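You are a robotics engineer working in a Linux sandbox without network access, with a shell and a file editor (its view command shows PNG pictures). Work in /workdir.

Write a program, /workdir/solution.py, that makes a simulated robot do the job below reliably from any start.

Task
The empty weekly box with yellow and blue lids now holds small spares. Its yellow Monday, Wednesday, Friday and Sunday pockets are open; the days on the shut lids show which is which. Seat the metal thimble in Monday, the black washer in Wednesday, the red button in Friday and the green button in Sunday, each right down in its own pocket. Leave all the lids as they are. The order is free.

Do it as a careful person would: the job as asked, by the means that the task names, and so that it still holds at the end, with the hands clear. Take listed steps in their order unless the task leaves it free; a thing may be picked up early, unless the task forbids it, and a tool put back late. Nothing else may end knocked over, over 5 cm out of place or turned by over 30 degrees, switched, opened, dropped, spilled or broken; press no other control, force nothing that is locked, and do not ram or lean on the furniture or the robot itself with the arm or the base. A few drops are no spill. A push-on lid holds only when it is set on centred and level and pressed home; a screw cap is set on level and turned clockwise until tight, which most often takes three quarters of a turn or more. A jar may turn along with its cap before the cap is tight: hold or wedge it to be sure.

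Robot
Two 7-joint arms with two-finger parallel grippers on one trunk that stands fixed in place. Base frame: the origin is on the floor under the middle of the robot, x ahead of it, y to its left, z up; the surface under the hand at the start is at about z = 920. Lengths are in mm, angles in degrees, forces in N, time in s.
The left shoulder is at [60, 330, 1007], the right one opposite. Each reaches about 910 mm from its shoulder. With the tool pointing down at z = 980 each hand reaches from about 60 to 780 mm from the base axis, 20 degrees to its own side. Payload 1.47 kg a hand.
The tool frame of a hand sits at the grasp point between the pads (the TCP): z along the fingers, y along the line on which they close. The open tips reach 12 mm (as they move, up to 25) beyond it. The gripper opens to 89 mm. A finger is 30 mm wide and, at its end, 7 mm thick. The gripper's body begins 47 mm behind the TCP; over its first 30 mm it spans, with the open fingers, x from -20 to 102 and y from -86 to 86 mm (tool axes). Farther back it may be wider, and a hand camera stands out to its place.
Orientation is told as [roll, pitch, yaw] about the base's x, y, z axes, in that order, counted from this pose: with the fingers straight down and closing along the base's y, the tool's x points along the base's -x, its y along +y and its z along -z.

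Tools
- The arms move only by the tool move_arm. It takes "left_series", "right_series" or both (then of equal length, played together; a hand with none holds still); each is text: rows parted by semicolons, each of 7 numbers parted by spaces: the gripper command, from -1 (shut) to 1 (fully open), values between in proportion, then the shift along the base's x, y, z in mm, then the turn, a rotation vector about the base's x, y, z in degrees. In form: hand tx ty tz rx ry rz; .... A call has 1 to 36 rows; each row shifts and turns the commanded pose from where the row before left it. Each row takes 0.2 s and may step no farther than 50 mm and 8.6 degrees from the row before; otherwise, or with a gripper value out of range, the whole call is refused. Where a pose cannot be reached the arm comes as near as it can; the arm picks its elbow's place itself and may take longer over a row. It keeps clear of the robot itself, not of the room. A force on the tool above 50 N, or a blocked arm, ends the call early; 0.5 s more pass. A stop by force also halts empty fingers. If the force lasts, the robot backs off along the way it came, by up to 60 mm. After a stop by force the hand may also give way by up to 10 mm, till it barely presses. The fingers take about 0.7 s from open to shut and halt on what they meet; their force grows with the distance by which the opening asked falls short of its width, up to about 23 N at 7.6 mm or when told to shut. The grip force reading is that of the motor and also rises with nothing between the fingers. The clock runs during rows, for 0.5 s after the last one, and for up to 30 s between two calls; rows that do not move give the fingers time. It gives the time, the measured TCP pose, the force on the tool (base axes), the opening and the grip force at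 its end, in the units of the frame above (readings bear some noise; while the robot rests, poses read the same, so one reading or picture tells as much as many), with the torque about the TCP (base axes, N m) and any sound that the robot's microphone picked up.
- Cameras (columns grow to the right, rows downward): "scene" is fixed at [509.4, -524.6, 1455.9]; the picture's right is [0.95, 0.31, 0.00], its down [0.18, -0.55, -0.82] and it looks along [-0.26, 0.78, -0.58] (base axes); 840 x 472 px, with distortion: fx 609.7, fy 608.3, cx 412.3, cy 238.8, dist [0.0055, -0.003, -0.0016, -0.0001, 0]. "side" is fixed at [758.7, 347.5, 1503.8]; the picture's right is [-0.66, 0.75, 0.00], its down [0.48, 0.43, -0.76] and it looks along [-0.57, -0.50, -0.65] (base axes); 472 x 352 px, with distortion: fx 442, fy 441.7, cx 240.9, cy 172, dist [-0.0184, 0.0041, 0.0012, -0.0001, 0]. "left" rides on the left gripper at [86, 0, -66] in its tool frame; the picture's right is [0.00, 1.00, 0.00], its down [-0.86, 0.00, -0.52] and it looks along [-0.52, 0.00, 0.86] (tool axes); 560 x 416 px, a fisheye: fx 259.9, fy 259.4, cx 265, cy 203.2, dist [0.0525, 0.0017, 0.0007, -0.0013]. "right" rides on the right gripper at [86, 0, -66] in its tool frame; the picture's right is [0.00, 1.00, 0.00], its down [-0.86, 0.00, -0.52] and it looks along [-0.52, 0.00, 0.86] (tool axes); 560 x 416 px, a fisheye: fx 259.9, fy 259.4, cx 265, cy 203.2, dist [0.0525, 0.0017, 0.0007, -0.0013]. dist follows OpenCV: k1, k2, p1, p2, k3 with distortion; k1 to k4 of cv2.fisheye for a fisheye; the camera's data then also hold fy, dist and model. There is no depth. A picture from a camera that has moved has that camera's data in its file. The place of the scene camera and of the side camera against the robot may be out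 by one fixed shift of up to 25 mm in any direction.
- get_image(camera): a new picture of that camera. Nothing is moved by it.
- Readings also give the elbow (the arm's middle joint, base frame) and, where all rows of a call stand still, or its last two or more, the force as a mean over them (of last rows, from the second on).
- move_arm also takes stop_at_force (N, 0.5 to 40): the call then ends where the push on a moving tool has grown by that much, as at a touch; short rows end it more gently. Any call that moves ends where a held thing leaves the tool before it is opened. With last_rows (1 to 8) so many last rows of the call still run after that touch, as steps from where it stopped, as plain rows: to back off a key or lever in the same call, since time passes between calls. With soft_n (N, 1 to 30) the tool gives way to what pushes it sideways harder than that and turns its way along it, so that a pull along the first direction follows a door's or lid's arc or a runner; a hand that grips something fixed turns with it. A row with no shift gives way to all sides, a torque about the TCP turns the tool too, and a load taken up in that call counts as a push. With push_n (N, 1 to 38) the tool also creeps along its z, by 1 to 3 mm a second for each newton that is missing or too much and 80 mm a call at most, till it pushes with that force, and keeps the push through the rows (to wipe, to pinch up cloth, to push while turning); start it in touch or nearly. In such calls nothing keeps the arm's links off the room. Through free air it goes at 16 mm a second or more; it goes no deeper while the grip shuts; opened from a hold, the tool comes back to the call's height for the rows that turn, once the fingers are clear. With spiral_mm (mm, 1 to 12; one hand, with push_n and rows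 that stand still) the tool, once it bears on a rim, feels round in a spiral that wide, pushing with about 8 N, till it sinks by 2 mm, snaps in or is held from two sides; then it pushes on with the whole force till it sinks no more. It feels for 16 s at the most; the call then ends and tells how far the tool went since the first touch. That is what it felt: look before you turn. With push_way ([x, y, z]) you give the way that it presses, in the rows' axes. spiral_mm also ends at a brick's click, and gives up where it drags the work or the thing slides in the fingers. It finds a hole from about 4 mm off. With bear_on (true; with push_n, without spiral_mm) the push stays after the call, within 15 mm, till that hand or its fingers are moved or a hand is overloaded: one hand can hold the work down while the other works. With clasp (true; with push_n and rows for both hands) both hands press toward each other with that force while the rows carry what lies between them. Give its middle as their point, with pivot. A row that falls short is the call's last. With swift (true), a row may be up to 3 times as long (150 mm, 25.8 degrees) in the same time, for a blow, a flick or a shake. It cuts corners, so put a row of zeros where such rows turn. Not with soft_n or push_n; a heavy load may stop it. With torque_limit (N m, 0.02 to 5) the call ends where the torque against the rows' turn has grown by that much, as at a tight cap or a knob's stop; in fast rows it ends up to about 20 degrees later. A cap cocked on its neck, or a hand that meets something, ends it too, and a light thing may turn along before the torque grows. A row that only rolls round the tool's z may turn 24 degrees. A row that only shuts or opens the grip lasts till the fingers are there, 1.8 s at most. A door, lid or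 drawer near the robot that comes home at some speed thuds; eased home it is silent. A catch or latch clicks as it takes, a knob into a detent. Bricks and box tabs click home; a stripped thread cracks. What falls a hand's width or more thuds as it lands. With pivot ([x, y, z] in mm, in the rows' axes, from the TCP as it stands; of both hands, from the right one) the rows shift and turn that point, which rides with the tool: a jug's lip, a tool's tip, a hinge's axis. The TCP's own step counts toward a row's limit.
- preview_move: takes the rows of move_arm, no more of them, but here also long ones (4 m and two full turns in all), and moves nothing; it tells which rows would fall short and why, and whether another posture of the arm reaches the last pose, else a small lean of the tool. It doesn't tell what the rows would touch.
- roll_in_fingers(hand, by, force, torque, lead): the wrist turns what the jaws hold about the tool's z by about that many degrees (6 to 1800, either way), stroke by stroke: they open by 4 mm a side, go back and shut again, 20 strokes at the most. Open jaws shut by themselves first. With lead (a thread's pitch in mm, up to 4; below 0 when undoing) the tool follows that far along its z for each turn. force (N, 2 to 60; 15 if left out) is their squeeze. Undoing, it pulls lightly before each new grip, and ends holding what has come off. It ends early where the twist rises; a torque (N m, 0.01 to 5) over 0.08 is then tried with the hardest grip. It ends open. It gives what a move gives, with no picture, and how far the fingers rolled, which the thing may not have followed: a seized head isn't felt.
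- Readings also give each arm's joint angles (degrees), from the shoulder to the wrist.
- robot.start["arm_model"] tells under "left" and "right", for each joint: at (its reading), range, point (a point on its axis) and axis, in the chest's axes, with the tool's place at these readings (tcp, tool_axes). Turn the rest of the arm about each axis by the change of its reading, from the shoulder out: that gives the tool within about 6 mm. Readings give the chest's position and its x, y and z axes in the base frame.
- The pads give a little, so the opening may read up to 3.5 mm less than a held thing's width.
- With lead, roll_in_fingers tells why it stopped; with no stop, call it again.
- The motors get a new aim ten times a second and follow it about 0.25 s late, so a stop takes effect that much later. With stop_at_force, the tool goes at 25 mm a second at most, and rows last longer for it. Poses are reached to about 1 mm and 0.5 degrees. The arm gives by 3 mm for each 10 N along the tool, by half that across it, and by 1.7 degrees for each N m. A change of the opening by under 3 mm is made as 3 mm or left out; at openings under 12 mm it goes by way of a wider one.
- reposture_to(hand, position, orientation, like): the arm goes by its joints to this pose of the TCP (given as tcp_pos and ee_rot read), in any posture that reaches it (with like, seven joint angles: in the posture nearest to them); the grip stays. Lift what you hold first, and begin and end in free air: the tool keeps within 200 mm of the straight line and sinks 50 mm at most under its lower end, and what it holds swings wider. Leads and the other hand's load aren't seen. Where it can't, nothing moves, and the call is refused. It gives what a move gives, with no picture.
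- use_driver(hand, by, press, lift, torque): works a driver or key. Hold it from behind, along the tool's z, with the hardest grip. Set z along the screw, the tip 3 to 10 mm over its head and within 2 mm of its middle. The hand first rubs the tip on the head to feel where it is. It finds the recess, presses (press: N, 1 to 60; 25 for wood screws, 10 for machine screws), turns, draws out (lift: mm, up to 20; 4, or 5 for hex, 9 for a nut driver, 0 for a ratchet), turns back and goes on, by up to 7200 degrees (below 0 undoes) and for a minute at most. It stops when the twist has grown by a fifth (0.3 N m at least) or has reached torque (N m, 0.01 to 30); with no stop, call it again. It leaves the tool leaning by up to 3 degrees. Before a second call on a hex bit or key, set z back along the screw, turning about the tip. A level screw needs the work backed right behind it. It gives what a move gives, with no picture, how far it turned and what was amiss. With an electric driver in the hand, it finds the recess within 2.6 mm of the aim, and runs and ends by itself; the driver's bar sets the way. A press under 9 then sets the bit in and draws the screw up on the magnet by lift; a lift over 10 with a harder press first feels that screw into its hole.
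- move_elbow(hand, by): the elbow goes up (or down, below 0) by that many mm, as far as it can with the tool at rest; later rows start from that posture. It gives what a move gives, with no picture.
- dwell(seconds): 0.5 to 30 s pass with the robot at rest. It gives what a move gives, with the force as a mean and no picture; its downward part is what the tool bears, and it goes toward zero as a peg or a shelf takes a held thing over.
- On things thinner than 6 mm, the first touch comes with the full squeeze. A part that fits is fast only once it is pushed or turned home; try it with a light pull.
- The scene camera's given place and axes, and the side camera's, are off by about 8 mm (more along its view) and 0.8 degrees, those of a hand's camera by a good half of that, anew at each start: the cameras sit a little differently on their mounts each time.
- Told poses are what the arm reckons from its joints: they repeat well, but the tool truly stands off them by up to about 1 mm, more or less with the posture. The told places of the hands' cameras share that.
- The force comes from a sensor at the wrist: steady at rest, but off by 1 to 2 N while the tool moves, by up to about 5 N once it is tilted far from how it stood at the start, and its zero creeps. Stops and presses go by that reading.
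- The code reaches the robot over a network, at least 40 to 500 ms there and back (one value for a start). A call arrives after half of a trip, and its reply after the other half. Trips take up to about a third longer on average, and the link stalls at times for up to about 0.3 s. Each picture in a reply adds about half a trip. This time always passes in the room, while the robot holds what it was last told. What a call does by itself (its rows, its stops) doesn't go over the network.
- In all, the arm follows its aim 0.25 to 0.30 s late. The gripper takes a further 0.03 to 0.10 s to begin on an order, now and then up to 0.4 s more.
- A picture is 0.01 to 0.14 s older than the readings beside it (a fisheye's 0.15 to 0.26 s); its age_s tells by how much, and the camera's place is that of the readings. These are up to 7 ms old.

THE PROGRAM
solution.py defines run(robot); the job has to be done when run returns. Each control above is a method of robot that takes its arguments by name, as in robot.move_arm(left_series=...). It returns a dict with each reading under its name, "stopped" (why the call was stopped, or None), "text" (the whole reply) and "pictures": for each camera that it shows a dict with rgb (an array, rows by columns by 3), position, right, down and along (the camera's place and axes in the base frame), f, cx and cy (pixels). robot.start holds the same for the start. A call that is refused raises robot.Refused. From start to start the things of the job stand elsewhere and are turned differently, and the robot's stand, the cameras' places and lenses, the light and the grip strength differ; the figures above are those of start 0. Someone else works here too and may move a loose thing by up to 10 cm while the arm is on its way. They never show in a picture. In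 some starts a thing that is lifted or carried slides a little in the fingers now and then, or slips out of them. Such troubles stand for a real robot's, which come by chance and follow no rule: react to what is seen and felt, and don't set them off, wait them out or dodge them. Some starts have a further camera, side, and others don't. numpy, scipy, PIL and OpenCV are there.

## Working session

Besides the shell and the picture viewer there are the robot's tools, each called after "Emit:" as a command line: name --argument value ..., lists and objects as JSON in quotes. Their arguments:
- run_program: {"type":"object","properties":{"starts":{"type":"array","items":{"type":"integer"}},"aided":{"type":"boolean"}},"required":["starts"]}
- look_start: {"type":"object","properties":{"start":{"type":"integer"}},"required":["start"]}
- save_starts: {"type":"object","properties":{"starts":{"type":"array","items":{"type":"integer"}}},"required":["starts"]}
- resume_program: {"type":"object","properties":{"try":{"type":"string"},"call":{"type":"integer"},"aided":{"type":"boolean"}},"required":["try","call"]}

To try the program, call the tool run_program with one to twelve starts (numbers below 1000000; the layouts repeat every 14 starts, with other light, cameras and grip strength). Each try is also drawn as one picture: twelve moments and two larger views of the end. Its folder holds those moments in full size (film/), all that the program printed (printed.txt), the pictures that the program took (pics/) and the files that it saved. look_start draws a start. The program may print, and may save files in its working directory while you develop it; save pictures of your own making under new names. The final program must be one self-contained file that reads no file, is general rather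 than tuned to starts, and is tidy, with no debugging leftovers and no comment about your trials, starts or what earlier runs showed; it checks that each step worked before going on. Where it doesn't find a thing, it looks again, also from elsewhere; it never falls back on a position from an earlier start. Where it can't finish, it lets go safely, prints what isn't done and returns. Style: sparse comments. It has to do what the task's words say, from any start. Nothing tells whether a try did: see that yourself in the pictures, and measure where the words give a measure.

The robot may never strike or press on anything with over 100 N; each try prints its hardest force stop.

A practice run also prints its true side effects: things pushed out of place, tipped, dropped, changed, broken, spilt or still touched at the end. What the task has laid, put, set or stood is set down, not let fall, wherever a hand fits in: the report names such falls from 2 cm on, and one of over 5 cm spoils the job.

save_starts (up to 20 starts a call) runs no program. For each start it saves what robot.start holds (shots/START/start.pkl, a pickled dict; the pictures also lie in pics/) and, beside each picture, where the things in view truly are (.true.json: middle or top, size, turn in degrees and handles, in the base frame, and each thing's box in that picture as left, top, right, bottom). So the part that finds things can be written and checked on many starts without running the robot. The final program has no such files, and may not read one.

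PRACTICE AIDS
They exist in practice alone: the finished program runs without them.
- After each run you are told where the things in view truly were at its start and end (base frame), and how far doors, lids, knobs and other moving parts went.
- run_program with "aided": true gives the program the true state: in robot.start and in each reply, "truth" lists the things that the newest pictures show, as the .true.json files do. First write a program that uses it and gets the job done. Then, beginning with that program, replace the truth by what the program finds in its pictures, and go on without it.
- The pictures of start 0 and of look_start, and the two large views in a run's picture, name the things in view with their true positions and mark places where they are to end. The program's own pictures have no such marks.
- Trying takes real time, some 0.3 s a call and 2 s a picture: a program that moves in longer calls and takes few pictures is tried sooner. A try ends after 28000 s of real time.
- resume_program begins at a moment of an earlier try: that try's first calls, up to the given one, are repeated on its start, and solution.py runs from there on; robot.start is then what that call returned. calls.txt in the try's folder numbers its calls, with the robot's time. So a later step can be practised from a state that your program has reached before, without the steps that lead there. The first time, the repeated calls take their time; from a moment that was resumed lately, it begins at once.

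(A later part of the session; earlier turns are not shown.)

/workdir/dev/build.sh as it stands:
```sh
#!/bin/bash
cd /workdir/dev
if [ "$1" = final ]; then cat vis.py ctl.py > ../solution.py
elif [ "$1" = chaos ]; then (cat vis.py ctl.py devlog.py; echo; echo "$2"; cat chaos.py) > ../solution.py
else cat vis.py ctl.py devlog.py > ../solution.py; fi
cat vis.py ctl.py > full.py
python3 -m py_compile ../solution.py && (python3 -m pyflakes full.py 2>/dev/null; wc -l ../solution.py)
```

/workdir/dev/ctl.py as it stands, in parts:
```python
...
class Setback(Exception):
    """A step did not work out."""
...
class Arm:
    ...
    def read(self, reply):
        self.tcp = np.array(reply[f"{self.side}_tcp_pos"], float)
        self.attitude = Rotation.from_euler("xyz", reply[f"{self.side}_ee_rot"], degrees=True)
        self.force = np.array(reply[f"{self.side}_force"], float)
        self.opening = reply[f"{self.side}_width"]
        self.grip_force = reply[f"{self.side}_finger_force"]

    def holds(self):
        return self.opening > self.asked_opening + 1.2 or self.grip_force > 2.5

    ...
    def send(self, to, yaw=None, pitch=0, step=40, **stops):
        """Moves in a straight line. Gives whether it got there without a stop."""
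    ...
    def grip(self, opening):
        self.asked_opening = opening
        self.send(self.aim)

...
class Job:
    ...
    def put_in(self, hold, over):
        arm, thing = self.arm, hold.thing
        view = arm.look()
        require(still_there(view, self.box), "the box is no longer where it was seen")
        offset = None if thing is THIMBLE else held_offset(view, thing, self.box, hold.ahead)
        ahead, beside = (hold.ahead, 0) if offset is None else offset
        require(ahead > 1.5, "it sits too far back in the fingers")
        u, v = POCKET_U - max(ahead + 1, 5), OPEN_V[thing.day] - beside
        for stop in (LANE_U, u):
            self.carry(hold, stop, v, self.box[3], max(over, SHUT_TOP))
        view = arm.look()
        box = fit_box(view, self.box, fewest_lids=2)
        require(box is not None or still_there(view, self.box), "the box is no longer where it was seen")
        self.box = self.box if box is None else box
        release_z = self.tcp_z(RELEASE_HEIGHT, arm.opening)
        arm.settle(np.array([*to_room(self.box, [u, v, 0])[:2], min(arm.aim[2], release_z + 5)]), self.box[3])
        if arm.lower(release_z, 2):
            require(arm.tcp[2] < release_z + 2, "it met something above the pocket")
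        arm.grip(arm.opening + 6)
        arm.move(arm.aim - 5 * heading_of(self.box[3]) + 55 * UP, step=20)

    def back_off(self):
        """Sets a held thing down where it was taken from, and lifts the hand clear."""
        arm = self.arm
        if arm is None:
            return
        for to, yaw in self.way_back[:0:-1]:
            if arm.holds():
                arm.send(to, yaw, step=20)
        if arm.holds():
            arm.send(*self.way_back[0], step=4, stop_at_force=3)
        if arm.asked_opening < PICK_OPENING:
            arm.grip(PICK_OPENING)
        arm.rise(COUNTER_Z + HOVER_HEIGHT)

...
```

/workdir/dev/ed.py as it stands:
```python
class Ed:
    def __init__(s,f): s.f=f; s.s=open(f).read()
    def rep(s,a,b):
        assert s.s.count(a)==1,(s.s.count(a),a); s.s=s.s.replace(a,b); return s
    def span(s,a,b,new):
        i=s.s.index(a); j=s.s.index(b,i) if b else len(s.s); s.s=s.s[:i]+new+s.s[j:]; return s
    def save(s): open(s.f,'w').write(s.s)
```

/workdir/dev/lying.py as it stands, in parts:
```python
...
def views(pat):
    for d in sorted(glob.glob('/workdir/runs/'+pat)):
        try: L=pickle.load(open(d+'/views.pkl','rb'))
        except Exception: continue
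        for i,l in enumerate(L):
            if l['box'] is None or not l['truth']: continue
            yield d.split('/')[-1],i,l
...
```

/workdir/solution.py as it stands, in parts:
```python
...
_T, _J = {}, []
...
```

Emit:
run_program --starts '[6001]' --aided true

```text
start 6001: the program crashed; ended at 5 s after 3 calls; force stops 0; side effects: none; picture: runs/033_start6001/film.png
truly, at the start (base frame, mm): thimble middle [362.0, 69.0, 930.0], turned 26.0 degrees; monday morning cell top [519.0, 96.0, 922.0], turned -90.0 degrees; tap washer middle [392.0, -6.0, 922.0], turned 109.0 degrees; wednesday morning cell top [519.0, 32.0, 922.0], turned -90.0 degrees; red coat button middle [453.0, 20.0, 922.0], turned 0.0 degrees; friday morning cell top [519.0, -32.0, 922.0], turned -90.0 degrees; green coat button middle [411.0, -67.0, 922.0], turned 22.0 degrees; sunday morning cell top [519.0, -96.0, 922.0], turned -90.0 degrees; bottle cork middle [430.0, -220.0, 937.0], turned -90.0 degrees; monday morning lid middle [535.0, 96.0, 960.0], turned to 85.0 degrees (shut 0.0, open 85.0); sunday morning lid middle [535.0, -96.0, 960.0], turned to 85.0 degrees (shut 0.0, open 85.0); tuesday morning lid middle [517.0, 64.0, 939.0], turned to -0.0 degrees (shut 0.0, open 85.0); wednesday morning lid middle [535.0, 32.0, 960.0], turned to 85.0 degrees (shut 0.0, open 85.0); saturday morning lid middle [517.0, -64.0, 939.0], turned to -0.0 degrees (shut 0.0, open 85.0); friday morning lid middle [535.0, -32.0, 960.0], turned to 85.0 degrees (shut 0.0, open 85.0); monday evening lid middle [564.0, 96.0, 939.0], turned to -0.0 degrees (shut 0.0, open 85.0)
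truly, at the end (base frame, mm): thimble middle [362.0, 69.0, 930.0], turned 26.0 degrees; monday morning cell top [519.0, 96.0, 922.0], turned -90.0 degrees; tap washer middle [392.0, -6.0, 922.0], turned 109.0 degrees; wednesday morning cell top [519.0, 32.0, 922.0], turned -90.0 degrees; red coat button middle [453.0, 20.0, 922.0], turned 0.0 degrees; friday morning cell top [519.0, -32.0, 922.0], turned -90.0 degrees; green coat button middle [411.0, -67.0, 922.0], turned 22.0 degrees; sunday morning cell top [519.0, -96.0, 922.0], turned -90.0 degrees; saturday morning lid middle [517.0, -64.0, 939.0], turned to -0.0 degrees (shut 0.0, open 85.0); friday morning lid middle [535.0, -32.0, 960.0], turned to 85.0 degrees (shut 0.0, open 85.0); sunday morning lid middle [535.0, -96.0, 960.0], turned to 85.0 degrees (shut 0.0, open 85.0); thursday morning lid middle [517.0, 0.0, 939.0], turned to -0.0 degrees (shut 0.0, open 85.0); wednesday morning lid middle [535.0, 32.0, 960.0], turned to 85.0 degrees (shut 0.0, open 85.0); weekly pill box middle [540.0, 0.0, 929.0], turned -90.0 degrees; saturday evening lid middle [564.0, -64.0, 939.0], turned to -0.0 degrees (shut 0.0, open 85.0); bottle cork middle [430.0, -220.0, 937.0], turned -90.0 degrees
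truly, parts that move: monday morning lid turns from 0 (shut) to 85 (open) degrees: 85 at the start, 85 to 85 on the way, 85 at the end; sunday morning lid turns from 0 (shut) to 85 (open) degrees: 85 at the start, 85 to 85 on the way, 85 at the end; tuesday morning lid turns from 0 (shut) to 85 (open) degrees: -0 at the start, -0 to -0 on the way, -0 at the end; wednesday morning lid turns from 0 (shut) to 85 (open) degrees: 85 at the start, 85 to 85 on the way, 85 at the end; saturday morning lid turns from 0 (shut) to 85 (open) degrees: -0 at the start, -0 to -0 on the way, -0 at the end; friday morning lid turns from 0 (shut) to 85 (open) degrees: 85 at the start, 85 to 85 on the way, 85 at the end; monday evening lid turns from 0 (shut) to 85 (open) degrees: -0 at the start, -0 to -0 on the way, -0 at the end; kitchen scale tare button slides from 0 (shut) to 2 (open) mm: -0 at the start, -0 to -0 on the way, -0 at the end
Traceback (most recent call last):
  File "solution.py", line 977, in run
    try: _run(_Spy(robot))
         ~~~~^^^^^^^^^^^^^
  File "solution.py", line 996, in _run
    p = _truth(robot, 'right', 'green coat'); p[2] = 920
  File "solution.py", line 982, in _truth
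    return next((np.array(t['middle'], float) for t in r['truth'] if word in t['name']), None)
  File "solution.py", line 982, in <genexpr>
    return next((np.array(t['middle'], float) for t in r['truth'] if word in t['name']), None)
                          ~^^^^^^^^^^
KeyError: 'middle'
```

```bash
cd /workdir && grep -n "truth" dev/chaos.py | head -5; cat runs/029_start6001/printed.txt | head -5
```

```text
8:def _truth(name):
10:    return [t for t in (_T.get('truth') or []) if key in str(t.get('name'))]
36:    _say('STATE', thing.name, r, [(to_box(self.box, t['centre']), 'yaw', t.get('yaw'), 'tilt', t.get('tilt'), t.get('foot_top_z')) for t in _truth(thing.name)], 'pic', len(_LOG) - 1)
[{'name': 'green coat button', 'centre': [517.0, -96.0, 944.0], 'size': [25.0, 25.0, 4.0], 'yaw': 23.0, 'tilt': 0, 'foot_top_z': [942.0, 946.0]}, {'name': 'sunday morning cell', 'top': [519.0, -96.0, 922.0], 'size': [28.0, 32.0], 'yaw': -90.0}]
[511.4, -97.1, 966.9] [-0.1, 0.5, 0.1] 24.4
[511.3, -97.0, 966.8] [-0.3, 0.0, 0.3] 30.4
[{'name': 'green coat button', 'centre': [517.0, -93.0, 924.0], 'size': [25.0, 25.0, 4.0], 'yaw': 25.0, 'tilt': 0, 'foot_top_z': [922.0, 926.0]}, {'name': 'sunday morning cell', 'top': [519.0, -96.0, 922.0], 'size': [28.0, 32.0], 'yaw': -90.0}]
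```

```bash
cd /workdir && sed -i "s/t\['middle'\]/t['centre']/" solution.py && cp solution.py /tmp/kick.py
```

```text
(no output)
```

Emit:
run_program --starts '[6001]' --aided true

```text
start 6001: the program ran to its end; ended at 574 s after 542 calls; force stops 0; side effects: none; picture: runs/034_start6001/film.png
truly, at the start (base frame, mm): thimble middle [362.0, 69.0, 930.0], turned 26.0 degrees; monday morning cell top [519.0, 96.0, 922.0], turned -90.0 degrees; tap washer middle [392.0, -6.0, 922.0], turned 109.0 degrees; wednesday morning cell top [519.0, 32.0, 922.0], turned -90.0 degrees; red coat button middle [453.0, 20.0, 922.0], turned 0.0 degrees; friday morning cell top [519.0, -32.0, 922.0], turned -90.0 degrees; green coat button middle [411.0, -67.0, 922.0], turned 22.0 degrees; sunday morning cell top [519.0, -96.0, 922.0], turned -90.0 degrees; bottle cork middle [430.0, -220.0, 937.0], turned -90.0 degrees; monday morning lid middle [535.0, 96.0, 960.0], turned to 85.0 degrees (shut 0.0, open 85.0); sunday morning lid middle [535.0, -96.0, 960.0], turned to 85.0 degrees (shut 0.0, open 85.0); tuesday morning lid middle [517.0, 64.0, 939.0], turned to -0.0 degrees (shut 0.0, open 85.0); wednesday morning lid middle [535.0, 32.0, 960.0], turned to 85.0 degrees (shut 0.0, open 85.0); saturday morning lid middle [517.0, -64.0, 939.0], turned to -0.0 degrees (shut 0.0, open 85.0); friday morning lid middle [535.0, -32.0, 960.0], turned to 85.0 degrees (shut 0.0, open 85.0); monday evening lid middle [564.0, 96.0, 939.0], turned to -0.0 degrees (shut 0.0, open 85.0)
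truly, at the end (base frame, mm): thimble middle [362.0, 69.0, 930.0], turned 26.0 degrees; monday morning cell top [519.0, 96.0, 922.0], turned -90.0 degrees; tap washer middle [392.0, -6.0, 922.0], turned 109.0 degrees; wednesday morning cell top [519.0, 32.0, 922.0], turned -90.0 degrees; red coat button middle [453.0, 20.0, 922.0], turned 0.0 degrees; friday morning cell top [519.0, -32.0, 922.0], turned -90.0 degrees; green coat button middle [401.0, -61.0, 922.0], turned 27.0 degrees; sunday morning cell top [519.0, -96.0, 922.0], turned -90.0 degrees; saturday morning lid middle [517.0, -64.0, 939.0], turned to -0.0 degrees (shut 0.0, open 85.0); friday morning lid middle [535.0, -32.0, 960.0], turned to 85.0 degrees (shut 0.0, open 85.0); thursday morning lid middle [517.0, 0.0, 939.0], turned to -0.0 degrees (shut 0.0, open 85.0); sunday morning lid middle [535.0, -96.0, 960.0], turned to 85.0 degrees (shut 0.0, open 85.0); wednesday morning lid middle [535.0, 32.0, 960.0], turned to 85.0 degrees (shut 0.0, open 85.0); weekly pill box middle [540.0, 0.0, 929.0], turned -90.0 degrees; bottle cork middle [430.0, -220.0, 937.0], turned -90.0 degrees; saturday evening lid middle [564.0, -64.0, 939.0], turned to -0.0 degrees (shut 0.0, open 85.0)
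truly, parts that move: monday morning lid turns from 0 (shut) to 85 (open) degrees: 85 at the start, 85 to 85 on the way, 85 at the end; sunday morning lid turns from 0 (shut) to 85 (open) degrees: 85 at the start, 85 to 85 on the way, 85 at the end; tuesday morning lid turns from 0 (shut) to 85 (open) degrees: -0 at the start, -0 to -0 on the way, -0 at the end; wednesday morning lid turns from 0 (shut) to 85 (open) degrees: 85 at the start, 85 to 85 on the way, 85 at the end; saturday morning lid turns from 0 (shut) to 85 (open) degrees: -0 at the start, -0 to -0 on the way, -0 at the end; friday morning lid turns from 0 (shut) to 85 (open) degrees: 85 at the start, 85 to 85 on the way, 85 at the end; monday evening lid turns from 0 (shut) to 85 (open) degrees: -0 at the start, -0 to -0 on the way, -0 at the end; kitchen scale tare button slides from 0 (shut) to 2 (open) mm: -0 at the start, -0 to -0 on the way, -0 at the end
```

```bash
cd /workdir && sed -n '/STYLE/,$p' $(ls -d runs/*_start6001 | tail -1)/out.txt
```

```text
STYLE 0
[[  2.   -5.  -19.   24.4  30.4   6.2  -0.3]
 [  0.    0.  -20.   24.4  29.9   6.1   0.2]
 [  0.   -1.  -19.   24.4  29.9   6.6   0.5]
 [  3.   -3.  -19.   24.4  30.4   5.7  -0.1]
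 [  0.    3.  -20.   24.4  29.9   5.8   0.1]
 [  0.   -5.  -19.   24.4  30.4   5.    0.2]
 [  1.    1.  -19.   24.4  30.4   5.4   0.3]
 [  0.   -2.  -19.   24.4  29.9   6.    0.3]
 [  0.   -1.  -19.   24.4  30.4   5.   -0.3]
 [  1.   -1.  -19.   24.4  29.9   4.6   0.5]
 [  0.    0.  -19.   24.4  29.9   5.7   0.5]
 [  0.   -1.  -20.   24.4  29.9   5.6   0.1]
 [ -2.    3.  -19.   24.4  29.9   5.8  -0.1]
 [  1.   -2.  -19.   24.4  29.9   6.   -0.3]
 [ -1.    6.  -19.   24.4  30.4   5.9   0.4]]
STYLE 1
[[  0.    0.  -19.   24.4  25.3   5.7  -0.2]
 [ -1.   -5.  -19.   24.4  25.3   6.1   0.6]
 [  0.    1.  -19.   24.4  25.3   5.    0.4]
 [  0.    1.  -20.   24.4  25.3   6.2  -0.1]
 [ -1.    1.  -19.   24.4  25.3   5.4   0. ]
 [  1.    1.  -20.   24.4  25.3   4.5   0.3]
 [  0.    0.  -20.   24.4  25.3   5.3   0.1]
 [  1.   -2.  -19.   24.4  25.3   6.    0.5]
 [  2.    5.  -19.   24.4  25.3   6.    0.6]
 [  0.    0.  -19.   24.4  25.3   5.    0.5]
 [  0.    1.  -19.   24.4  25.3   6.3   0.2]
 [  0.   -2.  -19.   24.4  25.3   5.3   0.4]
 [  0.   -1.  -19.   24.4  25.3   6.7   0. ]
 [  1.   -1.  -20.   24.4  25.3   5.3   0.7]
 [  0.    0.  -20.   24.4  25.3   5.4  -0.3]]
STYLE 2
[[  0.    1.  -19.   24.4  27.1   5.4   0.2]
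 [  1.   -8.  -19.   24.4  27.1   5.6  -0.3]
 [  1.    2.  -19.   24.4  27.1   5.    0. ]
 [ -1.   -3.  -19.   24.4  27.1   6.2   0.6]
 [  0.    0.  -19.   24.4  27.1   5.7   0.6]
 [  0.    0.  -19.   24.4  27.1   5.5  -0.1]
 [  0.    0.  -20.   24.4  27.1   5.4   0.5]
 [  1.    2.  -19.   24.4  27.1   6.1  -0.4]
 [ -2.   -5.  -19.   24.4  27.1   5.4  -0.1]
 [  0.    1.  -19.   24.4  27.1   5.2   0.1]
 [  0.   -3.  -19.   23.9  27.1   5.1   0.1]
 [ -1.    2.  -19.   24.4  27.1   5.1   0.3]
 [  1.    0.  -19.   24.4  27.1   5.    0.4]
 [  0.    4.  -19.   24.4  27.1   5.4  -0.3]
 [  1.   -1.  -19.   24.4  27.1   5.2  -0.4]]
```

```bash
cd /workdir && python3 - <<'E'
import glob,re,numpy as np
D=[]
for f in sorted(glob.glob('runs/027_*/out.txt')+glob.glob('runs/032_*/out.txt')+glob.glob('runs/02[0-2]_*/out.txt')):
    c=None
    for l in open(f):
        m=re.match(r'(carry|lower) put_in \w \S+ \[([^\]]*)\]',l)
        if m:
            p=np.array(m.group(2).split(),float)
            if m.group(1)=='carry': c=p
            elif c is not None: D.append(c[:2]-p[:2])
D=np.array(D); print(len(D)); print(np.percentile(D[:,0],[0,5,25,50,75,95,99,100]).round(1)); print(np.percentile(D[:,1],[0,5,25,50,75,95,99,100]).round(1))
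E
```

```text
96
[-2.9 -1.6 -0.5  0.2  1.   1.9  2.7  3. ]
[-2.3 -1.1 -0.4  0.2  0.7  1.8  2.8  3.5]
```

```bash
cd /workdir/dev && python3 - <<'E'
from ed import Ed
e=Ed('ctl.py')
e.rep('''        for to, yaw in self.way_back[:0:-1]:
            if arm.holds():
                arm.send(to, yaw, step=20)
        if arm.holds():
            arm.send(*self.way_back[0], step=4, stop_at_force=3)
''','''        way, self.way_back = self.way_back, []
        while len(way) > 1 and arm.holds():
            arm.send(*way.pop(), step=20)
        if way and arm.holds():
            arm.send(*way[0], step=4, stop_at_force=3)
''')
e.rep('''        arm.grip(arm.opening + 6)
''','''        arm.grip(arm.opening + 6)
        self.way_back = []
''')
e.save()
E
./build.sh && cat >> ../solution.py <<'E'

_seen = set(); _settle = Arm.settle
def _st(self, to, yaw):
    n = len(_J[0].handled)
    if n not in _seen and n in (1, 4):
        _seen.add(n); raise Setback('forced')
    _settle(self, to, yaw)
Arm.settle = _st
E
```

```text
979 ../solution.py
```

Emit:
run_program --starts '[8405]' --aided true

```text
start 8405: the program ran to its end; ended at 318 s after 266 calls; force stops 0; side effects: none; picture: runs/035_start8405/film.png
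truly, at the start (base frame, mm): thimble middle [571.0, 131.0, 930.0], turned 142.0 degrees; monday morning cell top [519.0, 46.0, 922.0], turned -90.0 degrees; tap washer middle [470.0, -78.0, 922.0], turned -113.0 degrees; wednesday morning cell top [519.0, -18.0, 922.0], turned -90.0 degrees; red coat button middle [408.0, 32.0, 922.0], turned -80.0 degrees; friday morning cell top [519.0, -82.0, 922.0], turned -90.0 degrees; green coat button middle [535.0, -193.0, 922.0], turned -85.0 degrees; sunday morning cell top [519.0, -146.0, 922.0], turned -90.0 degrees; monday morning lid middle [535.0, 46.0, 960.0], turned to 85.0 degrees (shut 0.0, open 85.0); tuesday morning lid middle [517.0, 14.0, 939.0], turned to -0.0 degrees (shut 0.0, open 85.0); wednesday morning lid middle [535.0, -18.0, 960.0], turned to 85.0 degrees (shut 0.0, open 85.0); monday evening lid middle [564.0, 46.0, 939.0], turned to -0.0 degrees (shut 0.0, open 85.0); bottle cork middle [430.0, -270.0, 937.0], turned -90.0 degrees; sunday morning lid middle [535.0, -146.0, 960.0], turned to 85.0 degrees (shut 0.0, open 85.0); tuesday evening lid middle [564.0, 14.0, 939.0], turned to -0.0 degrees (shut 0.0, open 85.0); friday morning lid middle [535.0, -82.0, 960.0], turned to 85.0 degrees (shut 0.0, open 85.0)
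truly, at the end (base frame, mm): thimble middle [518.0, 47.0, 930.0], turned 88.0 degrees; monday morning cell top [519.0, 46.0, 922.0], turned -90.0 degrees; tap washer middle [519.0, -18.0, 924.0], turned -115.0 degrees; wednesday morning cell top [519.0, -18.0, 922.0], turned -90.0 degrees; red coat button middle [517.0, -85.0, 924.0], turned -83.0 degrees; friday morning cell top [519.0, -82.0, 922.0], turned -90.0 degrees; green coat button middle [519.0, -148.0, 924.0], turned 9.0 degrees; sunday morning cell top [519.0, -146.0, 922.0], turned -90.0 degrees; bottle cork middle [430.0, -270.0, 937.0], turned -90.0 degrees; kitchen scale tare button middle [424.0, 595.0, 939.0], slid to -0.0 (shut 0.0, open 2.0); sunday morning lid middle [535.0, -146.0, 960.0], turned to 85.0 degrees (shut 0.0, open 85.0); brass pestle middle [623.0, -288.0, 936.0], turned 179.0 degrees; saturday morning lid middle [516.0, -114.0, 939.0], turned to -0.0 degrees (shut 0.0, open 85.0); kitchen scale middle [510.0, 650.0, 929.0], turned -90.0 degrees; sunday evening lid middle [563.0, -146.0, 939.0], turned to -0.0 degrees (shut 0.0, open 85.0); chilled lamb cube middle [651.0, 400.0, 937.0], turned 180.0 degrees
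truly, parts that move: monday morning lid turns from 0 (shut) to 85 (open) degrees: 85 at the start, 85 to 85 on the way, 85 at the end; tuesday morning lid turns from 0 (shut) to 85 (open) degrees: -0 at the start, -0 to -0 on the way, -0 at the end; wednesday morning lid turns from 0 (shut) to 85 (open) degrees: 85 at the start, 85 to 85 on the way, 85 at the end; monday evening lid turns from 0 (shut) to 85 (open) degrees: -0 at the start, -0 to -0 on the way, -0 at the end; sunday morning lid turns from 0 (shut) to 85 (open) degrees: 85 at the start, 85 to 85 on the way, 85 at the end; tuesday evening lid turns from 0 (shut) to 85 (open) degrees: -0 at the start, -0 to -0 on the way, -0 at the end; friday morning lid turns from 0 (shut) to 85 (open) degrees: 85 at the start, 85 to 85 on the way, 85 at the end; thursday morning lid turns from 0 (shut) to 85 (open) degrees: -0 at the start, -0 to -0 on the way, -0 at the end
thimble: it slipped out of the fingers
thimble: forced
thimble: the fingers came down on something
thimble: the fingers came down on something
black washer: it slipped out of the fingers
green button: forced
All four things are seated.
```

```bash
cd /workdir && grep "back_off\|SETBACK" $(ls -d runs/*_start8405 | tail -1)/out.txt | cut -c1-150
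```

```text
SETBACK <run_path>.Setback: it slipped out of the fingers
grip back_off l 38.3 [455.3  45.8 966.6] err [0.  0.1 0.1] yaw None F [-0.1  0.2  0.1] w 38.1 gf 0.0 
rise back_off l 39.8 [ 455.4   45.6 1020.1] err [ 0.1 -0.1  0.1] yaw None F [ 0.   0.1 -0.1] w 38.1 gf 0.1 
SETBACK <run_path>.Setback: forced
back_off _b l 66.7 [511.7  44.2 976.8] err [-0.  -0.4  0.3] yaw -0.7 F [ 0.  -0.2 -0.2] w 18.0 gf 15.9 
back_off _b l 68.0 [454.3  45.6 977.1] err [-0.4  0.3  0.6] yaw -0.7 F [-0.2 -0.1 -0.3] w 12.1 gf 0.0 STOP stopped in row 4 (left hand): the held thin
grip back_off l 69.3 [454.7  45.6 977.4] err [0.4 0.  0.3] yaw None F [-0.4 -0.3 -0.2] w 38.1 gf 0.1 
rise back_off l 70.6 [ 454.4   45.8 1020.2] err [-0.1  0.2  0.2] yaw None F [-0.1  0.1  0. ] w 38.1 gf 0.0 
SETBACK <run_path>.Setback: the fingers came down on something
rise back_off l 88.2 [ 422.6   46.  1020.6] err [-0.7  0.4  0.6] yaw None F [-0.1 -0.1 -0.1] w 38.1 gf 0.1 
SETBACK <run_path>.Setback: the fingers came down on something
rise back_off r 134.2 [ 419.1   47.9 1020.3] err [-0.1 -0.1  0.3] yaw None F [ 0.2  0.3 -0.5] w 37.6 gf 0.1 
SETBACK <run_path>.Setback: it slipped out of the fingers
grip back_off r 194.0 [513.5 -18.6 969. ] err [0.  0.  0.1] yaw None F [ 0.2  0.4 -0.6] w 38.1 gf 0.0 
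rise back_off r 195.5 [ 513.4  -18.3 1020.3] err [-0.1  0.3  0.3] yaw None F [ 0.3  0.3 -0.5] w 38.1 gf 0.0 
SETBACK <run_path>.Setback: forced
back_off _b r 258.6 [ 512.2 -144.8  968.6] err [-0.1 -0.  -0. ] yaw 0.2 F [ 0.2  0.6 -1. ] w 24.4 gf 17.7 
back_off _b r 260.1 [ 455.2 -145.2  969. ] err [-0.1 -0.2  0.4] yaw 0.2 F [ 0.4  0.7 -0.9] w 24.4 gf 17.3 
back_off _b r 261.2 [ 455.3 -146.6  952.4] err [ 0.  -0.1 -0.2] yaw 0.2 F [ 0.4  0.4 -0.8] w 24.4 gf 17.4 
back_off _b r 264.5 [ 455.2 -205.2  952.5] err [-0.3  0.3 -0.1] yaw -89.8 F [ 0.1  0.5 -1.1] w 24.4 gf 16.6 
back_off _b r 266.2 [ 535.2 -205.   952.3] err [ 0.2  0.2 -0.3] yaw -89.8 F [ 0.1  0.5 -0.9] w 24.4 gf 17.8 
back_off _b r 267.3 [ 535.  -187.4  952.3] err [ 0.1  0.1 -0.3] yaw -89.8 F [ 0.3  0.6 -1. ] w 24.4 gf 17.2 
back_off _b r 268.6 [ 533.4 -187.6  945.5] err [-0.8 -0.2  0.9] yaw -89.8 F [-0.1  0.2 -0.1] w 24.4 gf 16.2 
grip back_off r 270.1 [ 533.5 -187.7  944.6] err [-0.3 -0.2 -0.5] yaw None F [ 0.   0.6 -0.2] w 38.1 gf 0.0 
rise back_off r 271.9 [ 533.6 -187.5 1020.1] err [-0.   0.1  0.1] yaw None F [ 0.3  0.4 -1. ] w 38.1 gf 0.0 
```

```bash
cd /workdir && d=$(ls -d runs/*_start8405 | tail -1); awk '/SETBACK.*forced/{n++} n==1' $d/out.txt | grep -v "fit_box\|find_box\|washer\|button\|hand_over\|park" | cut -c1-160 | sed -n 5,75p; cd dev; python3 - <<'E'
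import pickle,glob
L=pickle.load(open(sorted(glob.glob('/workdir/runs/*_start8405'))[-1]+'/views.pkl','rb'))
for i,l in enumerate(L[:42]):
    t=[t for t in (l['truth'] or []) if t['name']=='thimble']
    if t and i>15: print(i,l['tag'],t[0]['centre'],t[0]['yaw'],t[0]['tilt'])
E
```

```text
rise back_off l 70.6 [ 454.4   45.8 1020.2] err [-0.1  0.2  0.2] yaw None F [-0.1  0.1  0. ] w 38.1 gf 0.0 
look_into_pocket <genexpr> l 72.3 [ 554.7   43.7 1019.3] err [-0.6 -0.1 -0.9] yaw -0.7 F [-0.4 -0.4  0.1] w 88.9 gf 0.0 
  PIC 15 is_seated/look
    in_pocket ('thimble', np.False_)
look_into_pocket <genexpr> l 74.0 [ 535.5   45.4 1020.3] err [-0.   0.5  0. ] yaw -0.5 F [0.1 0.2 0. ] w 88.9 gf 0.1 
  PIC 16 is_seated/look
    in_pocket ('thimble', np.False_)
sightings hover_over l 75.8 [ 479.9    9.4 1100.5] err [-0.1 -0.2  0.2] yaw -0.6 F [ 0.  -0.1 -0.1] w 88.9 gf 0.1 
  PIC 17 sightings/look
    find_thing ('thimble', (array([432. ,  52.6, 920.3]), 0.79, 180))
hover_over seat l 77.9 [ 431.8   52.6 1019.9] err [-0.2  0.  -0.4] yaw -0.6 F [-0.3 -0.3  0. ] w 38.1 gf 0.0 
  PIC 18 hover_over/look
    find_thing ('thimble', (array([431. ,  46.1, 920.3]), 0.86, 0))
    grips [[-0.8410167898916917, 6.0], [-0.8410167898916917, 9.0], [14.158983210108309, 6.0], [14.158983210108309, 9.0]]
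move approach l 79.5 [ 425.5   46.2 1020.2] err [ 0.5  0.  -0.1] yaw -0.8 F [-0.2 -0.1 -0.3] w 38.1 gf 0.0 
move approach l 82.2 [425.8  45.8 975.2] err [ 0.8 -0.4 -0.1] yaw -0.8 F [-0.4 -0.2  0.1] w 38.1 gf 0.1 
  PIC 19 fetch/approach
    find_thing ('thimble', (array([429. ,  45.8, 920.3]), 0.85, None))
    way_is_clear True
move take l 84.6 [422.7  46.  951.4] err [-0.3  0.1  0.1] yaw -0.8 F [-0.3 -0.2 -0.1] w 38.1 gf 0.1 
lower take l 86.7 [423.3  45.6 947.8] err [ 0.5 -0.4 10.5] yaw None F [-0.3 -0.2  0.1] w 38.1 gf 0.0 STOP stopped in row 7 (left hand): the force on the tool ch
SETBACK <run_path>.Setback: the fingers came down on something
rise back_off l 88.2 [ 422.6   46.  1020.6] err [-0.7  0.4  0.6] yaw None F [-0.1 -0.1 -0.1] w 38.1 gf 0.1 
look_into_pocket <genexpr> l 90.1 [ 556.1   43.7 1019.7] err [ 0.1  0.2 -0.6] yaw -0.8 F [-0.3 -0.4 -0.5] w 88.9 gf 0.1 
  PIC 20 is_seated/look
    in_pocket ('thimble', np.False_)
look_into_pocket <genexpr> l 91.7 [ 535.    45.4 1020.4] err [-0.6  0.4  0.1] yaw -0.5 F [-0.4 -0.3 -0.2] w 88.9 gf 0.1 
  PIC 21 is_seated/look
    in_pocket ('thimble', np.False_)
sightings hover_over l 93.6 [ 480.     9.9 1100.6] err [-0.1  0.4  0.3] yaw -0.6 F [-0.5 -0.2 -0.2] w 88.9 gf 0.1 
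  PIC 22 sightings/look
    find_thing ('thimble', (array([435.4,  49.7, 920.3]), 0.74, 300))
hover_over seat l 95.7 [ 435.5   49.1 1019.9] err [ 0.1 -0.6 -0.4] yaw -0.7 F [-0.3 -0.3 -0.2] w 38.5 gf 0.1 
  PIC 23 hover_over/look
    find_thing ('thimble', None)
sightings hover_over l 97.5 [ 370.3  -10.9 1100.2] err [-0.3 -0.9 -0.1] yaw -0.8 F [-0.3 -0.2 -0.2] w 88.4 gf 0.1 
  PIC 24 sightings/look
    find_thing ('thimble', None)
sightings hover_over l 100.1 [ 414.6  190.2 1099.8] err [-0.2  0.6 -0.5] yaw -0.9 F [ 0.   0.  -0.1] w 88.4 gf 0.1 
  PIC 25 sightings/look
    find_thing ('thimble', (array([430.7,  50.9, 920.3]), 0.97, 0))
hover_over seat l 102.8 [ 430.6   49.9 1019.8] err [-0.1 -1.  -0.5] yaw -0.4 F [-0.4 -0.3  0. ] w 38.1 gf 0.0 
  PIC 26 hover_over/look
    find_thing ('thimble', None)
sightings hover_over l 105.1 [ 562.4  168.1 1100.4] err [0.5 0.3 0.1] yaw -0.6 F [-0.7 -0.1 -0.5] w 88.9 gf 0.0 
  PIC 27 sightings/look
    find_thing ('thimble', None)
    calibrate (4, (array([-6. ,  2.2, -6.4,  0.2,  0.4,  0. ]), array([539.6, -50.1, 920.1,   0.2])))
sightings hover_over r 121.5 [ 479.2 -109.7 1100.2] err [-0.6  0.6  0.1] yaw 0.2 F [ 0.1  0.4 -0.4] w 88.9 gf 0.1 
  PIC 32 sightings/look
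    find_thing ('thimble', (array([430.8,  45.2, 920.1]), 0.81, 0))
hover_over seat r 123.9 [ 430.9   45.5 1019.6] err [ 0.1  0.3 -0.5] yaw 0.3 F [ 0.4  0.  -0.6] w 37.6 gf 0.0 
  PIC 33 hover_over/look
    find_thing ('thimble', (array([430.5,  49.7, 920.1]), 0.87, 0))
    grips [[0.06342970254369232, 6.0], [0.06342970254369232, 9.0], [15.063429702543692, 6.0], [15.063429702543692, 9.0]]
move approach r 125.6 [ 424.4   49.3 1020.2] err [-0.1 -0.4  0.1] yaw 0.1 F [ 0.2  0.3 -0.4] w 37.6 gf 0.1 
move approach r 128.5 [425.1  49.1 975.2] err [ 0.6 -0.6  0.1] yaw 0.1 F [ 0.2  0.4 -0.6] w 37.6 gf 0.0 
  PIC 34 fetch/approach
    find_thing ('thimble', (array([425.5,  48. , 920.1]), 0.76, 200))
    way_is_clear True
move take r 130.8 [419.   47.7 951.3] err [-0.5 -0.3  0.1] yaw 0.1 F [ 0.3  0.3 -0.4] w 37.6 gf 0.0 
lower take r 132.7 [419.2  48.  948.3] err [-0.1  0.2 11.1] yaw None F [0.2 0.1 0.3] w 37.6 gf 0.5 STOP stopped in row 6 (right hand): the force on the tool cha
SETBACK <run_path>.Setback: the fingers came down on something
rise back_off r 134.2 [ 419.1   47.9 1020.3] err [-0.1 -0.1  0.3] yaw None F [ 0.2  0.3 -0.5] w 37.6 gf 0.1 
look_into_pocket <genexpr> r 135.9 [ 536.6   45.7 1019.5] err [-18.6   0.2  -0.6] yaw 0.1 F [ 0.   0.9 -0.6] w 88.9 gf 0.1 STOP None
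  PIC 35 is_seated/look
    in_pocket ('thimble', np.False_)
look_into_pocket <genexpr> r 137.5 [ 536.1   43.9 1020.6] err [ 0.6 -0.7  0.5] yaw 0.0 F [ 0.4  0.6 -0.5] w 88.9 gf 0.0 
  PIC 36 is_seated/look
    in_pocket ('thimble', np.False_)
sightings hover_over r 139.7 [ 478.8 -110.9 1100.4] err [-1.2 -0.1  0.2] yaw 0.0 F [ 0.5  0.6 -0.4] w 88.9 gf 0.0 
16 is_seated/look [432.0, 48.0, 928.0] 83.0 97
17 sightings/look [432.0, 48.0, 928.0] 83.0 97
18 hover_over/look [432.0, 48.0, 928.0] 83.0 97
19 fetch/approach [432.0, 48.0, 928.0] 83.0 97
20 is_seated/look [432.0, 48.0, 928.0] 83.0 97
21 is_seated/look [432.0, 48.0, 928.0] 83.0 97
22 sightings/look [432.0, 48.0, 928.0] 83.0 97
23 hover_over/look [432.0, 48.0, 928.0] 83.0 97
24 sightings/look [432.0, 48.0, 928.0] 83.0 97
25 sightings/look [432.0, 48.0, 928.0] 83.0 97
26 hover_over/look [432.0, 48.0, 928.0] 83.0 97
27 sightings/look [432.0, 48.0, 928.0] 83.0 97
28 sightings/hand_over_to [432.0, 48.0, 928.0] 83.0 97
29 sightings/hand_over_to [432.0, 48.0, 928.0] 83.0 97
30 sightings/hand_over_to [432.0, 48.0, 928.0] 83.0 97
31 sightings/hand_over_to [432.0, 48.0, 928.0] 83.0 97
32 sightings/look [432.0, 48.0, 928.0] 83.0 97
33 hover_over/look [432.0, 48.0, 928.0] 83.0 97
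34 fetch/approach [432.0, 48.0, 928.0] 83.0 97
35 is_seated/look [432.0, 48.0, 928.0] 83.0 97
36 is_seated/look [432.0, 48.0, 928.0] 83.0 97
37 sightings/look [432.0, 48.0, 928.0] 83.0 97
38 hover_over/look [432.0, 48.0, 928.0] 83.0 97
39 fetch/approach [432.0, 48.0, 928.0] 83.0 97
40 seat/put_in [461.0, 43.0, 941.0] 78.0 97
41 seat/put_in [517.0, 43.0, 956.0] 78.0 97
```

```bash
cd /workdir/dev && cp vis.py vis_ok3.py && cp ctl.py ctl_ok3.py && ./build.sh final && cd .. && (python3 -m pyflakes solution.py; echo "pyflakes rc $?"); awk '{ if (length>m) m=length } END {print "longest line", m}' solution.py; grep -n "open(\|pickle\|truth\|imwrite\|_say\|TODO\|trial\|start [0-9]" solution.py; grep -n "print(" solution.py; grep -c "#" solution.py; python3 - <<'E'
import ast,re
s=open('/workdir/solution.py').read(); t=ast.parse(s)
names=[n.name for n in ast.walk(t) if isinstance(n,(ast.FunctionDef,ast.ClassDef))]+[x.id for n in t.body if isinstance(n,ast.Assign) for g in n.targets for x in ast.walk(g) if isinstance(x,ast.Name)]
print('used once only:',[n for n in names if len(re.findall(r'\b'+n+r'\b',s))<2])
E
```

```text
932 ../solution.py
pyflakes rc 1
longest line 121
594:def footprint(tcp, yaw, thick, margin=0.0):
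610:        points = to_box(box, footprint(tcp, yaw, thick))
624:        px = view.project(footprint(tcp, yaw, FINGER[1][2], margin=4))
910:                    print(f"{thing.name}: it was not found")
913:                print(f"{thing.name}: {setback}")
926:        print(f"The robot refused a move: {refusal}")
930:        print(f"Not done: the {thing.name} is not seated in {thing.day}.")
932:        print("All four things are seated.")
24
used once only: ['run']
python3.13: No module named pyflakes
```

Emit:
run_program --starts '[10001,10102,10203,10304,10405,10506,10607,10708,10809,10910,11011,11112]'

```text
start 10001: the program ran to its end; ended at 162 s after 140 calls; force stops 0; side effects: none; picture: runs/036_start10001/film.png
truly, at the start (base frame, mm): thimble middle [571.0, 131.0, 930.0], turned 142.0 degrees; monday morning cell top [519.0, 46.0, 922.0], turned -90.0 degrees; tap washer middle [470.0, -78.0, 922.0], turned -113.0 degrees; wednesday morning cell top [519.0, -18.0, 922.0], turned -90.0 degrees; red coat button middle [408.0, 32.0, 922.0], turned -80.0 degrees; friday morning cell top [519.0, -82.0, 922.0], turned -90.0 degrees; green coat button middle [535.0, -193.0, 922.0], turned -85.0 degrees; sunday morning cell top [519.0, -146.0, 922.0], turned -90.0 degrees; monday morning lid middle [535.0, 46.0, 960.0], turned to 85.0 degrees (shut 0.0, open 85.0); tuesday morning lid middle [517.0, 14.0, 939.0], turned to -0.0 degrees (shut 0.0, open 85.0); wednesday morning lid middle [535.0, -18.0, 960.0], turned to 85.0 degrees (shut 0.0, open 85.0); monday evening lid middle [564.0, 46.0, 939.0], turned to -0.0 degrees (shut 0.0, open 85.0); bottle cork middle [430.0, -270.0, 937.0], turned -90.0 degrees; sunday morning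 lid middle [535.0, -146.0, 960.0], turned to 85.0 degrees (shut 0.0, open 85.0); tuesday evening lid middle [564.0, 14.0, 939.0], turned to -0.0 degrees (shut 0.0, open 85.0); friday morning lid middle [535.0, -82.0, 960.0], turned to 85.0 degrees (shut 0.0, open 85.0)
truly, at the end (base frame, mm): thimble middle [522.0, 51.0, 932.0], turned 139.0 degrees; monday morning cell top [519.0, 46.0, 922.0], turned -90.0 degrees; tap washer middle [518.0, -18.0, 924.0], turned -117.0 degrees; wednesday morning cell top [519.0, -18.0, 922.0], turned -90.0 degrees; red coat button middle [517.0, -83.0, 924.0], turned -78.0 degrees; friday morning cell top [519.0, -82.0, 922.0], turned -90.0 degrees; green coat button middle [517.0, -149.0, 924.0], turned 9.0 degrees; sunday morning cell top [519.0, -146.0, 922.0], turned -90.0 degrees; bottle cork middle [430.0, -270.0, 937.0], turned -90.0 degrees; sunday morning lid middle [535.0, -146.0, 960.0], turned to 85.0 degrees (shut 0.0, open 85.0); brass pestle middle [623.0, -288.0, 936.0], turned 179.0 degrees; saturday morning lid middle [516.0, -114.0, 939.0], turned to -0.0 degrees (shut 0.0, open 85.0); kitchen scale middle [510.0, 650.0, 929.0], turned -90.0 degrees; chilled lamb cube middle [651.0, 400.0, 937.0], turned 180.0 degrees; sunday evening lid middle [563.0, -146.0, 939.0], turned to -0.0 degrees (shut 0.0, open 85.0); friday morning lid middle [535.0, -82.0, 960.0], turned to 85.0 degrees (shut 0.0, open 85.0)
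truly, parts that move: monday morning lid turns from 0 (shut) to 85 (open) degrees: 85 at the start, 85 to 85 on the way, 85 at the end; tuesday morning lid turns from 0 (shut) to 85 (open) degrees: -0 at the start, -0 to -0 on the way, -0 at the end; wednesday morning lid turns from 0 (shut) to 85 (open) degrees: 85 at the start, 85 to 85 on the way, 85 at the end; monday evening lid turns from 0 (shut) to 85 (open) degrees: -0 at the start, -0 to -0 on the way, -0 at the end; sunday morning lid turns from 0 (shut) to 85 (open) degrees: 85 at the start, 85 to 85 on the way, 85 at the end; tuesday evening lid turns from 0 (shut) to 85 (open) degrees: -0 at the start, -0 to -0 on the way, -0 at the end; friday morning lid turns from 0 (shut) to 85 (open) degrees: 85 at the start, 85 to 85 on the way, 85 at the end; thursday morning lid turns from 0 (shut) to 85 (open) degrees: -0 at the start, -0 to -0 on the way, -0 at the end
thimble: it is no longer where it was seen
All four things are seated.

start 10102: the program ran to its end; ended at 181 s after 121 calls; force stops 0; side effects: none; picture: runs/036_start10102/film.png
truly, at the start (base frame, mm): thimble middle [380.0, 230.0, 930.0], turned -4.0 degrees; monday morning cell top [469.0, 96.0, 922.0], turned -90.0 degrees; tap washer middle [330.0, -44.0, 922.0], turned -168.0 degrees; wednesday morning cell top [469.0, 32.0, 922.0], turned -90.0 degrees; red coat button middle [335.0, 48.0, 922.0], turned 39.0 degrees; friday morning cell top [469.0, -32.0, 922.0], turned -90.0 degrees; green coat button middle [415.0, -105.0, 922.0], turned -117.0 degrees; sunday morning cell top [469.0, -96.0, 922.0], turned -90.0 degrees; monday morning lid middle [485.0, 96.0, 960.0], turned to 85.0 degrees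 (shut 0.0, open 85.0); bottle cork middle [380.0, -220.0, 937.0], turned -90.0 degrees; sunday morning lid middle [485.0, -96.0, 960.0], turned to 85.0 degrees (shut 0.0, open 85.0); wednesday morning lid middle [485.0, 32.0, 960.0], turned to 85.0 degrees (shut 0.0, open 85.0); tuesday morning lid middle [467.0, 64.0, 939.0], turned to -0.0 degrees (shut 0.0, open 85.0); monday evening lid middle [514.0, 96.0, 939.0], turned to -0.0 degrees (shut 0.0, open 85.0); friday morning lid middle [485.0, -32.0, 960.0], turned to 85.0 degrees (shut 0.0, open 85.0); saturday morning lid middle [466.0, -64.0, 939.0], turned to -0.0 degrees (shut 0.0, open 85.0)
truly, at the end (base frame, mm): thimble middle [473.0, 93.0, 932.0], turned -8.0 degrees; monday morning cell top [469.0, 96.0, 922.0], turned -90.0 degrees; tap washer middle [469.0, 31.0, 924.0], turned -171.0 degrees; wednesday morning cell top [469.0, 32.0, 922.0], turned -90.0 degrees; red coat button middle [468.0, -32.0, 924.0], turned 40.0 degrees; friday morning cell top [469.0, -32.0, 922.0], turned -90.0 degrees; green coat button middle [469.0, -95.0, 924.0], turned -118.0 degrees; sunday morning cell top [469.0, -96.0, 922.0], turned -90.0 degrees; bottle cork middle [380.0, -220.0, 937.0], turned -90.0 degrees; kitchen scale tare button middle [374.0, 645.0, 939.0], slid to -0.0 (shut 0.0, open 2.0); chilled lamb cube middle [601.0, 450.0, 937.0], turned 180.0 degrees; brass pestle middle [572.0, -238.0, 936.0], turned 179.0 degrees; sour cherry middle [612.0, -451.0, 934.0], turned 139.0 degrees; monday morning lid middle [485.0, 96.0, 960.0], turned to 85.0 degrees (shut 0.0, open 85.0); sunday morning lid middle [485.0, -96.0, 960.0], turned to 85.0 degrees (shut 0.0, open 85.0); walnut middle [612.0,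 281.0, 939.0], turned -144.0 degrees
truly, parts that move: monday morning lid turns from 0 (shut) to 85 (open) degrees: 85 at the start, 85 to 85 on the way, 85 at the end; sunday morning lid turns from 0 (shut) to 85 (open) degrees: 85 at the start, 85 to 85 on the way, 85 at the end; wednesday morning lid turns from 0 (shut) to 85 (open) degrees: 85 at the start, 85 to 85 on the way, 85 at the end; tuesday morning lid turns from 0 (shut) to 85 (open) degrees: -0 at the start, -0 to -0 on the way, -0 at the end; monday evening lid turns from 0 (shut) to 85 (open) degrees: -0 at the start, -0 to -0 on the way, -0 at the end; friday morning lid turns from 0 (shut) to 85 (open) degrees: 85 at the start, 85 to 85 on the way, 85 at the end; saturday morning lid turns from 0 (shut) to 85 (open) degrees: -0 at the start, -0 to -0 on the way, -0 at the end; tuesday evening lid turns from 0 (shut) to 85 (open) degrees: -0 at the start, -0 to -0 on the way, -0 at the end
All four things are seated.

start 10203: the program ran to its end; ended at 173 s after 134 calls; force stops 0; side effects: none; picture: runs/036_start10203/film.png
truly, at the start (base frame, mm): thimble middle [359.0, 105.0, 930.0], turned 103.0 degrees; monday morning cell top [469.0, 96.0, 922.0], turned -90.0 degrees; tap washer middle [419.0, -126.0, 922.0], turned 124.0 degrees; wednesday morning cell top [469.0, 32.0, 922.0], turned -90.0 degrees; red coat button middle [347.0, 39.0, 922.0], turned -165.0 degrees; friday morning cell top [469.0, -32.0, 922.0], turned -90.0 degrees; green coat button middle [464.0, -194.0, 922.0], turned 119.0 degrees; sunday morning cell top [469.0, -96.0, 922.0], turned -90.0 degrees; bottle cork middle [380.0, -220.0, 937.0], turned -90.0 degrees; sunday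 morning lid middle [485.0, -96.0, 960.0], turned to 85.0 degrees (shut 0.0, open 85.0); saturday morning lid middle [466.0, -64.0, 939.0], turned to -0.0 degrees (shut 0.0, open 85.0); monday morning lid middle [485.0, 96.0, 960.0], turned to 85.0 degrees (shut 0.0, open 85.0); friday morning lid middle [485.0, -32.0, 960.0], turned to 85.0 degrees (shut 0.0, open 85.0); sunday evening lid middle [513.0, -96.0, 939.0], turned to -0.0 degrees (shut 0.0, open 85.0); saturday evening lid middle [513.0, -64.0, 939.0], turned to -0.0 degrees (shut 0.0, open 85.0); wednesday morning lid middle [485.0, 32.0, 960.0], turned to 85.0 degrees (shut 0.0, open 85.0)
truly, at the end (base frame, mm): thimble middle [469.0, 99.0, 932.0], turned 63.0 degrees; monday morning cell top [469.0, 96.0, 922.0], turned -90.0 degrees; tap washer middle [469.0, 32.0, 924.0], turned 124.0 degrees; wednesday morning cell top [469.0, 32.0, 922.0], turned -90.0 degrees; red coat button middle [469.0, -34.0, 924.0], turned -166.0 degrees; friday morning cell top [469.0, -32.0, 922.0], turned -90.0 degrees; green coat button middle [468.0, -95.0, 924.0], turned 117.0 degrees; sunday morning cell top [469.0, -96.0, 922.0], turned -90.0 degrees; bottle cork middle [380.0, -220.0, 937.0], turned -90.0 degrees; kitchen scale tare button middle [374.0, 645.0, 939.0], slid to -0.0 (shut 0.0, open 2.0); chilled lamb cube middle [601.0, 450.0, 937.0], turned 180.0 degrees; brass pestle middle [572.0, -238.0, 936.0], turned 179.0 degrees; sour cherry middle [612.0, -451.0, 934.0], turned 139.0 degrees; monday morning lid middle [485.0, 96.0, 960.0], turned to 85.0 degrees (shut 0.0, open 85.0); sunday morning lid middle [485.0, -96.0, 960.0], turned to 85.0 degrees (shut 0.0, open 85.0); walnut middle [612.0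, 281.0, 939.0], turned -144.0 degrees
truly, parts that move: sunday morning lid turns from 0 (shut) to 85 (open) degrees: 85 at the start, 85 to 85 on the way, 85 at the end; saturday morning lid turns from 0 (shut) to 85 (open) degrees: -0 at the start, -0 to -0 on the way, -0 at the end; monday morning lid turns from 0 (shut) to 85 (open) degrees: 85 at the start, 85 to 85 on the way, 85 at the end; friday morning lid turns from 0 (shut) to 85 (open) degrees: 85 at the start, 85 to 85 on the way, 85 at the end; sunday evening lid turns from 0 (shut) to 85 (open) degrees: -0 at the start, -0 to -0 on the way, -0 at the end; saturday evening lid turns from 0 (shut) to 85 (open) degrees: -0 at the start, -0 to -0 on the way, -0 at the end; wednesday morning lid turns from 0 (shut) to 85 (open) degrees: 85 at the start, 85 to 85 on the way, 85 at the end; tuesday morning lid turns from 0 (shut) to 85 (open) degrees: -0 at the start, -0 to -0 on the way, -0 at the end
All four things are seated.

start 10304: the program ran to its end; ended at 143 s after 120 calls; force stops 0; side effects: none; picture: runs/036_start10304/film.png
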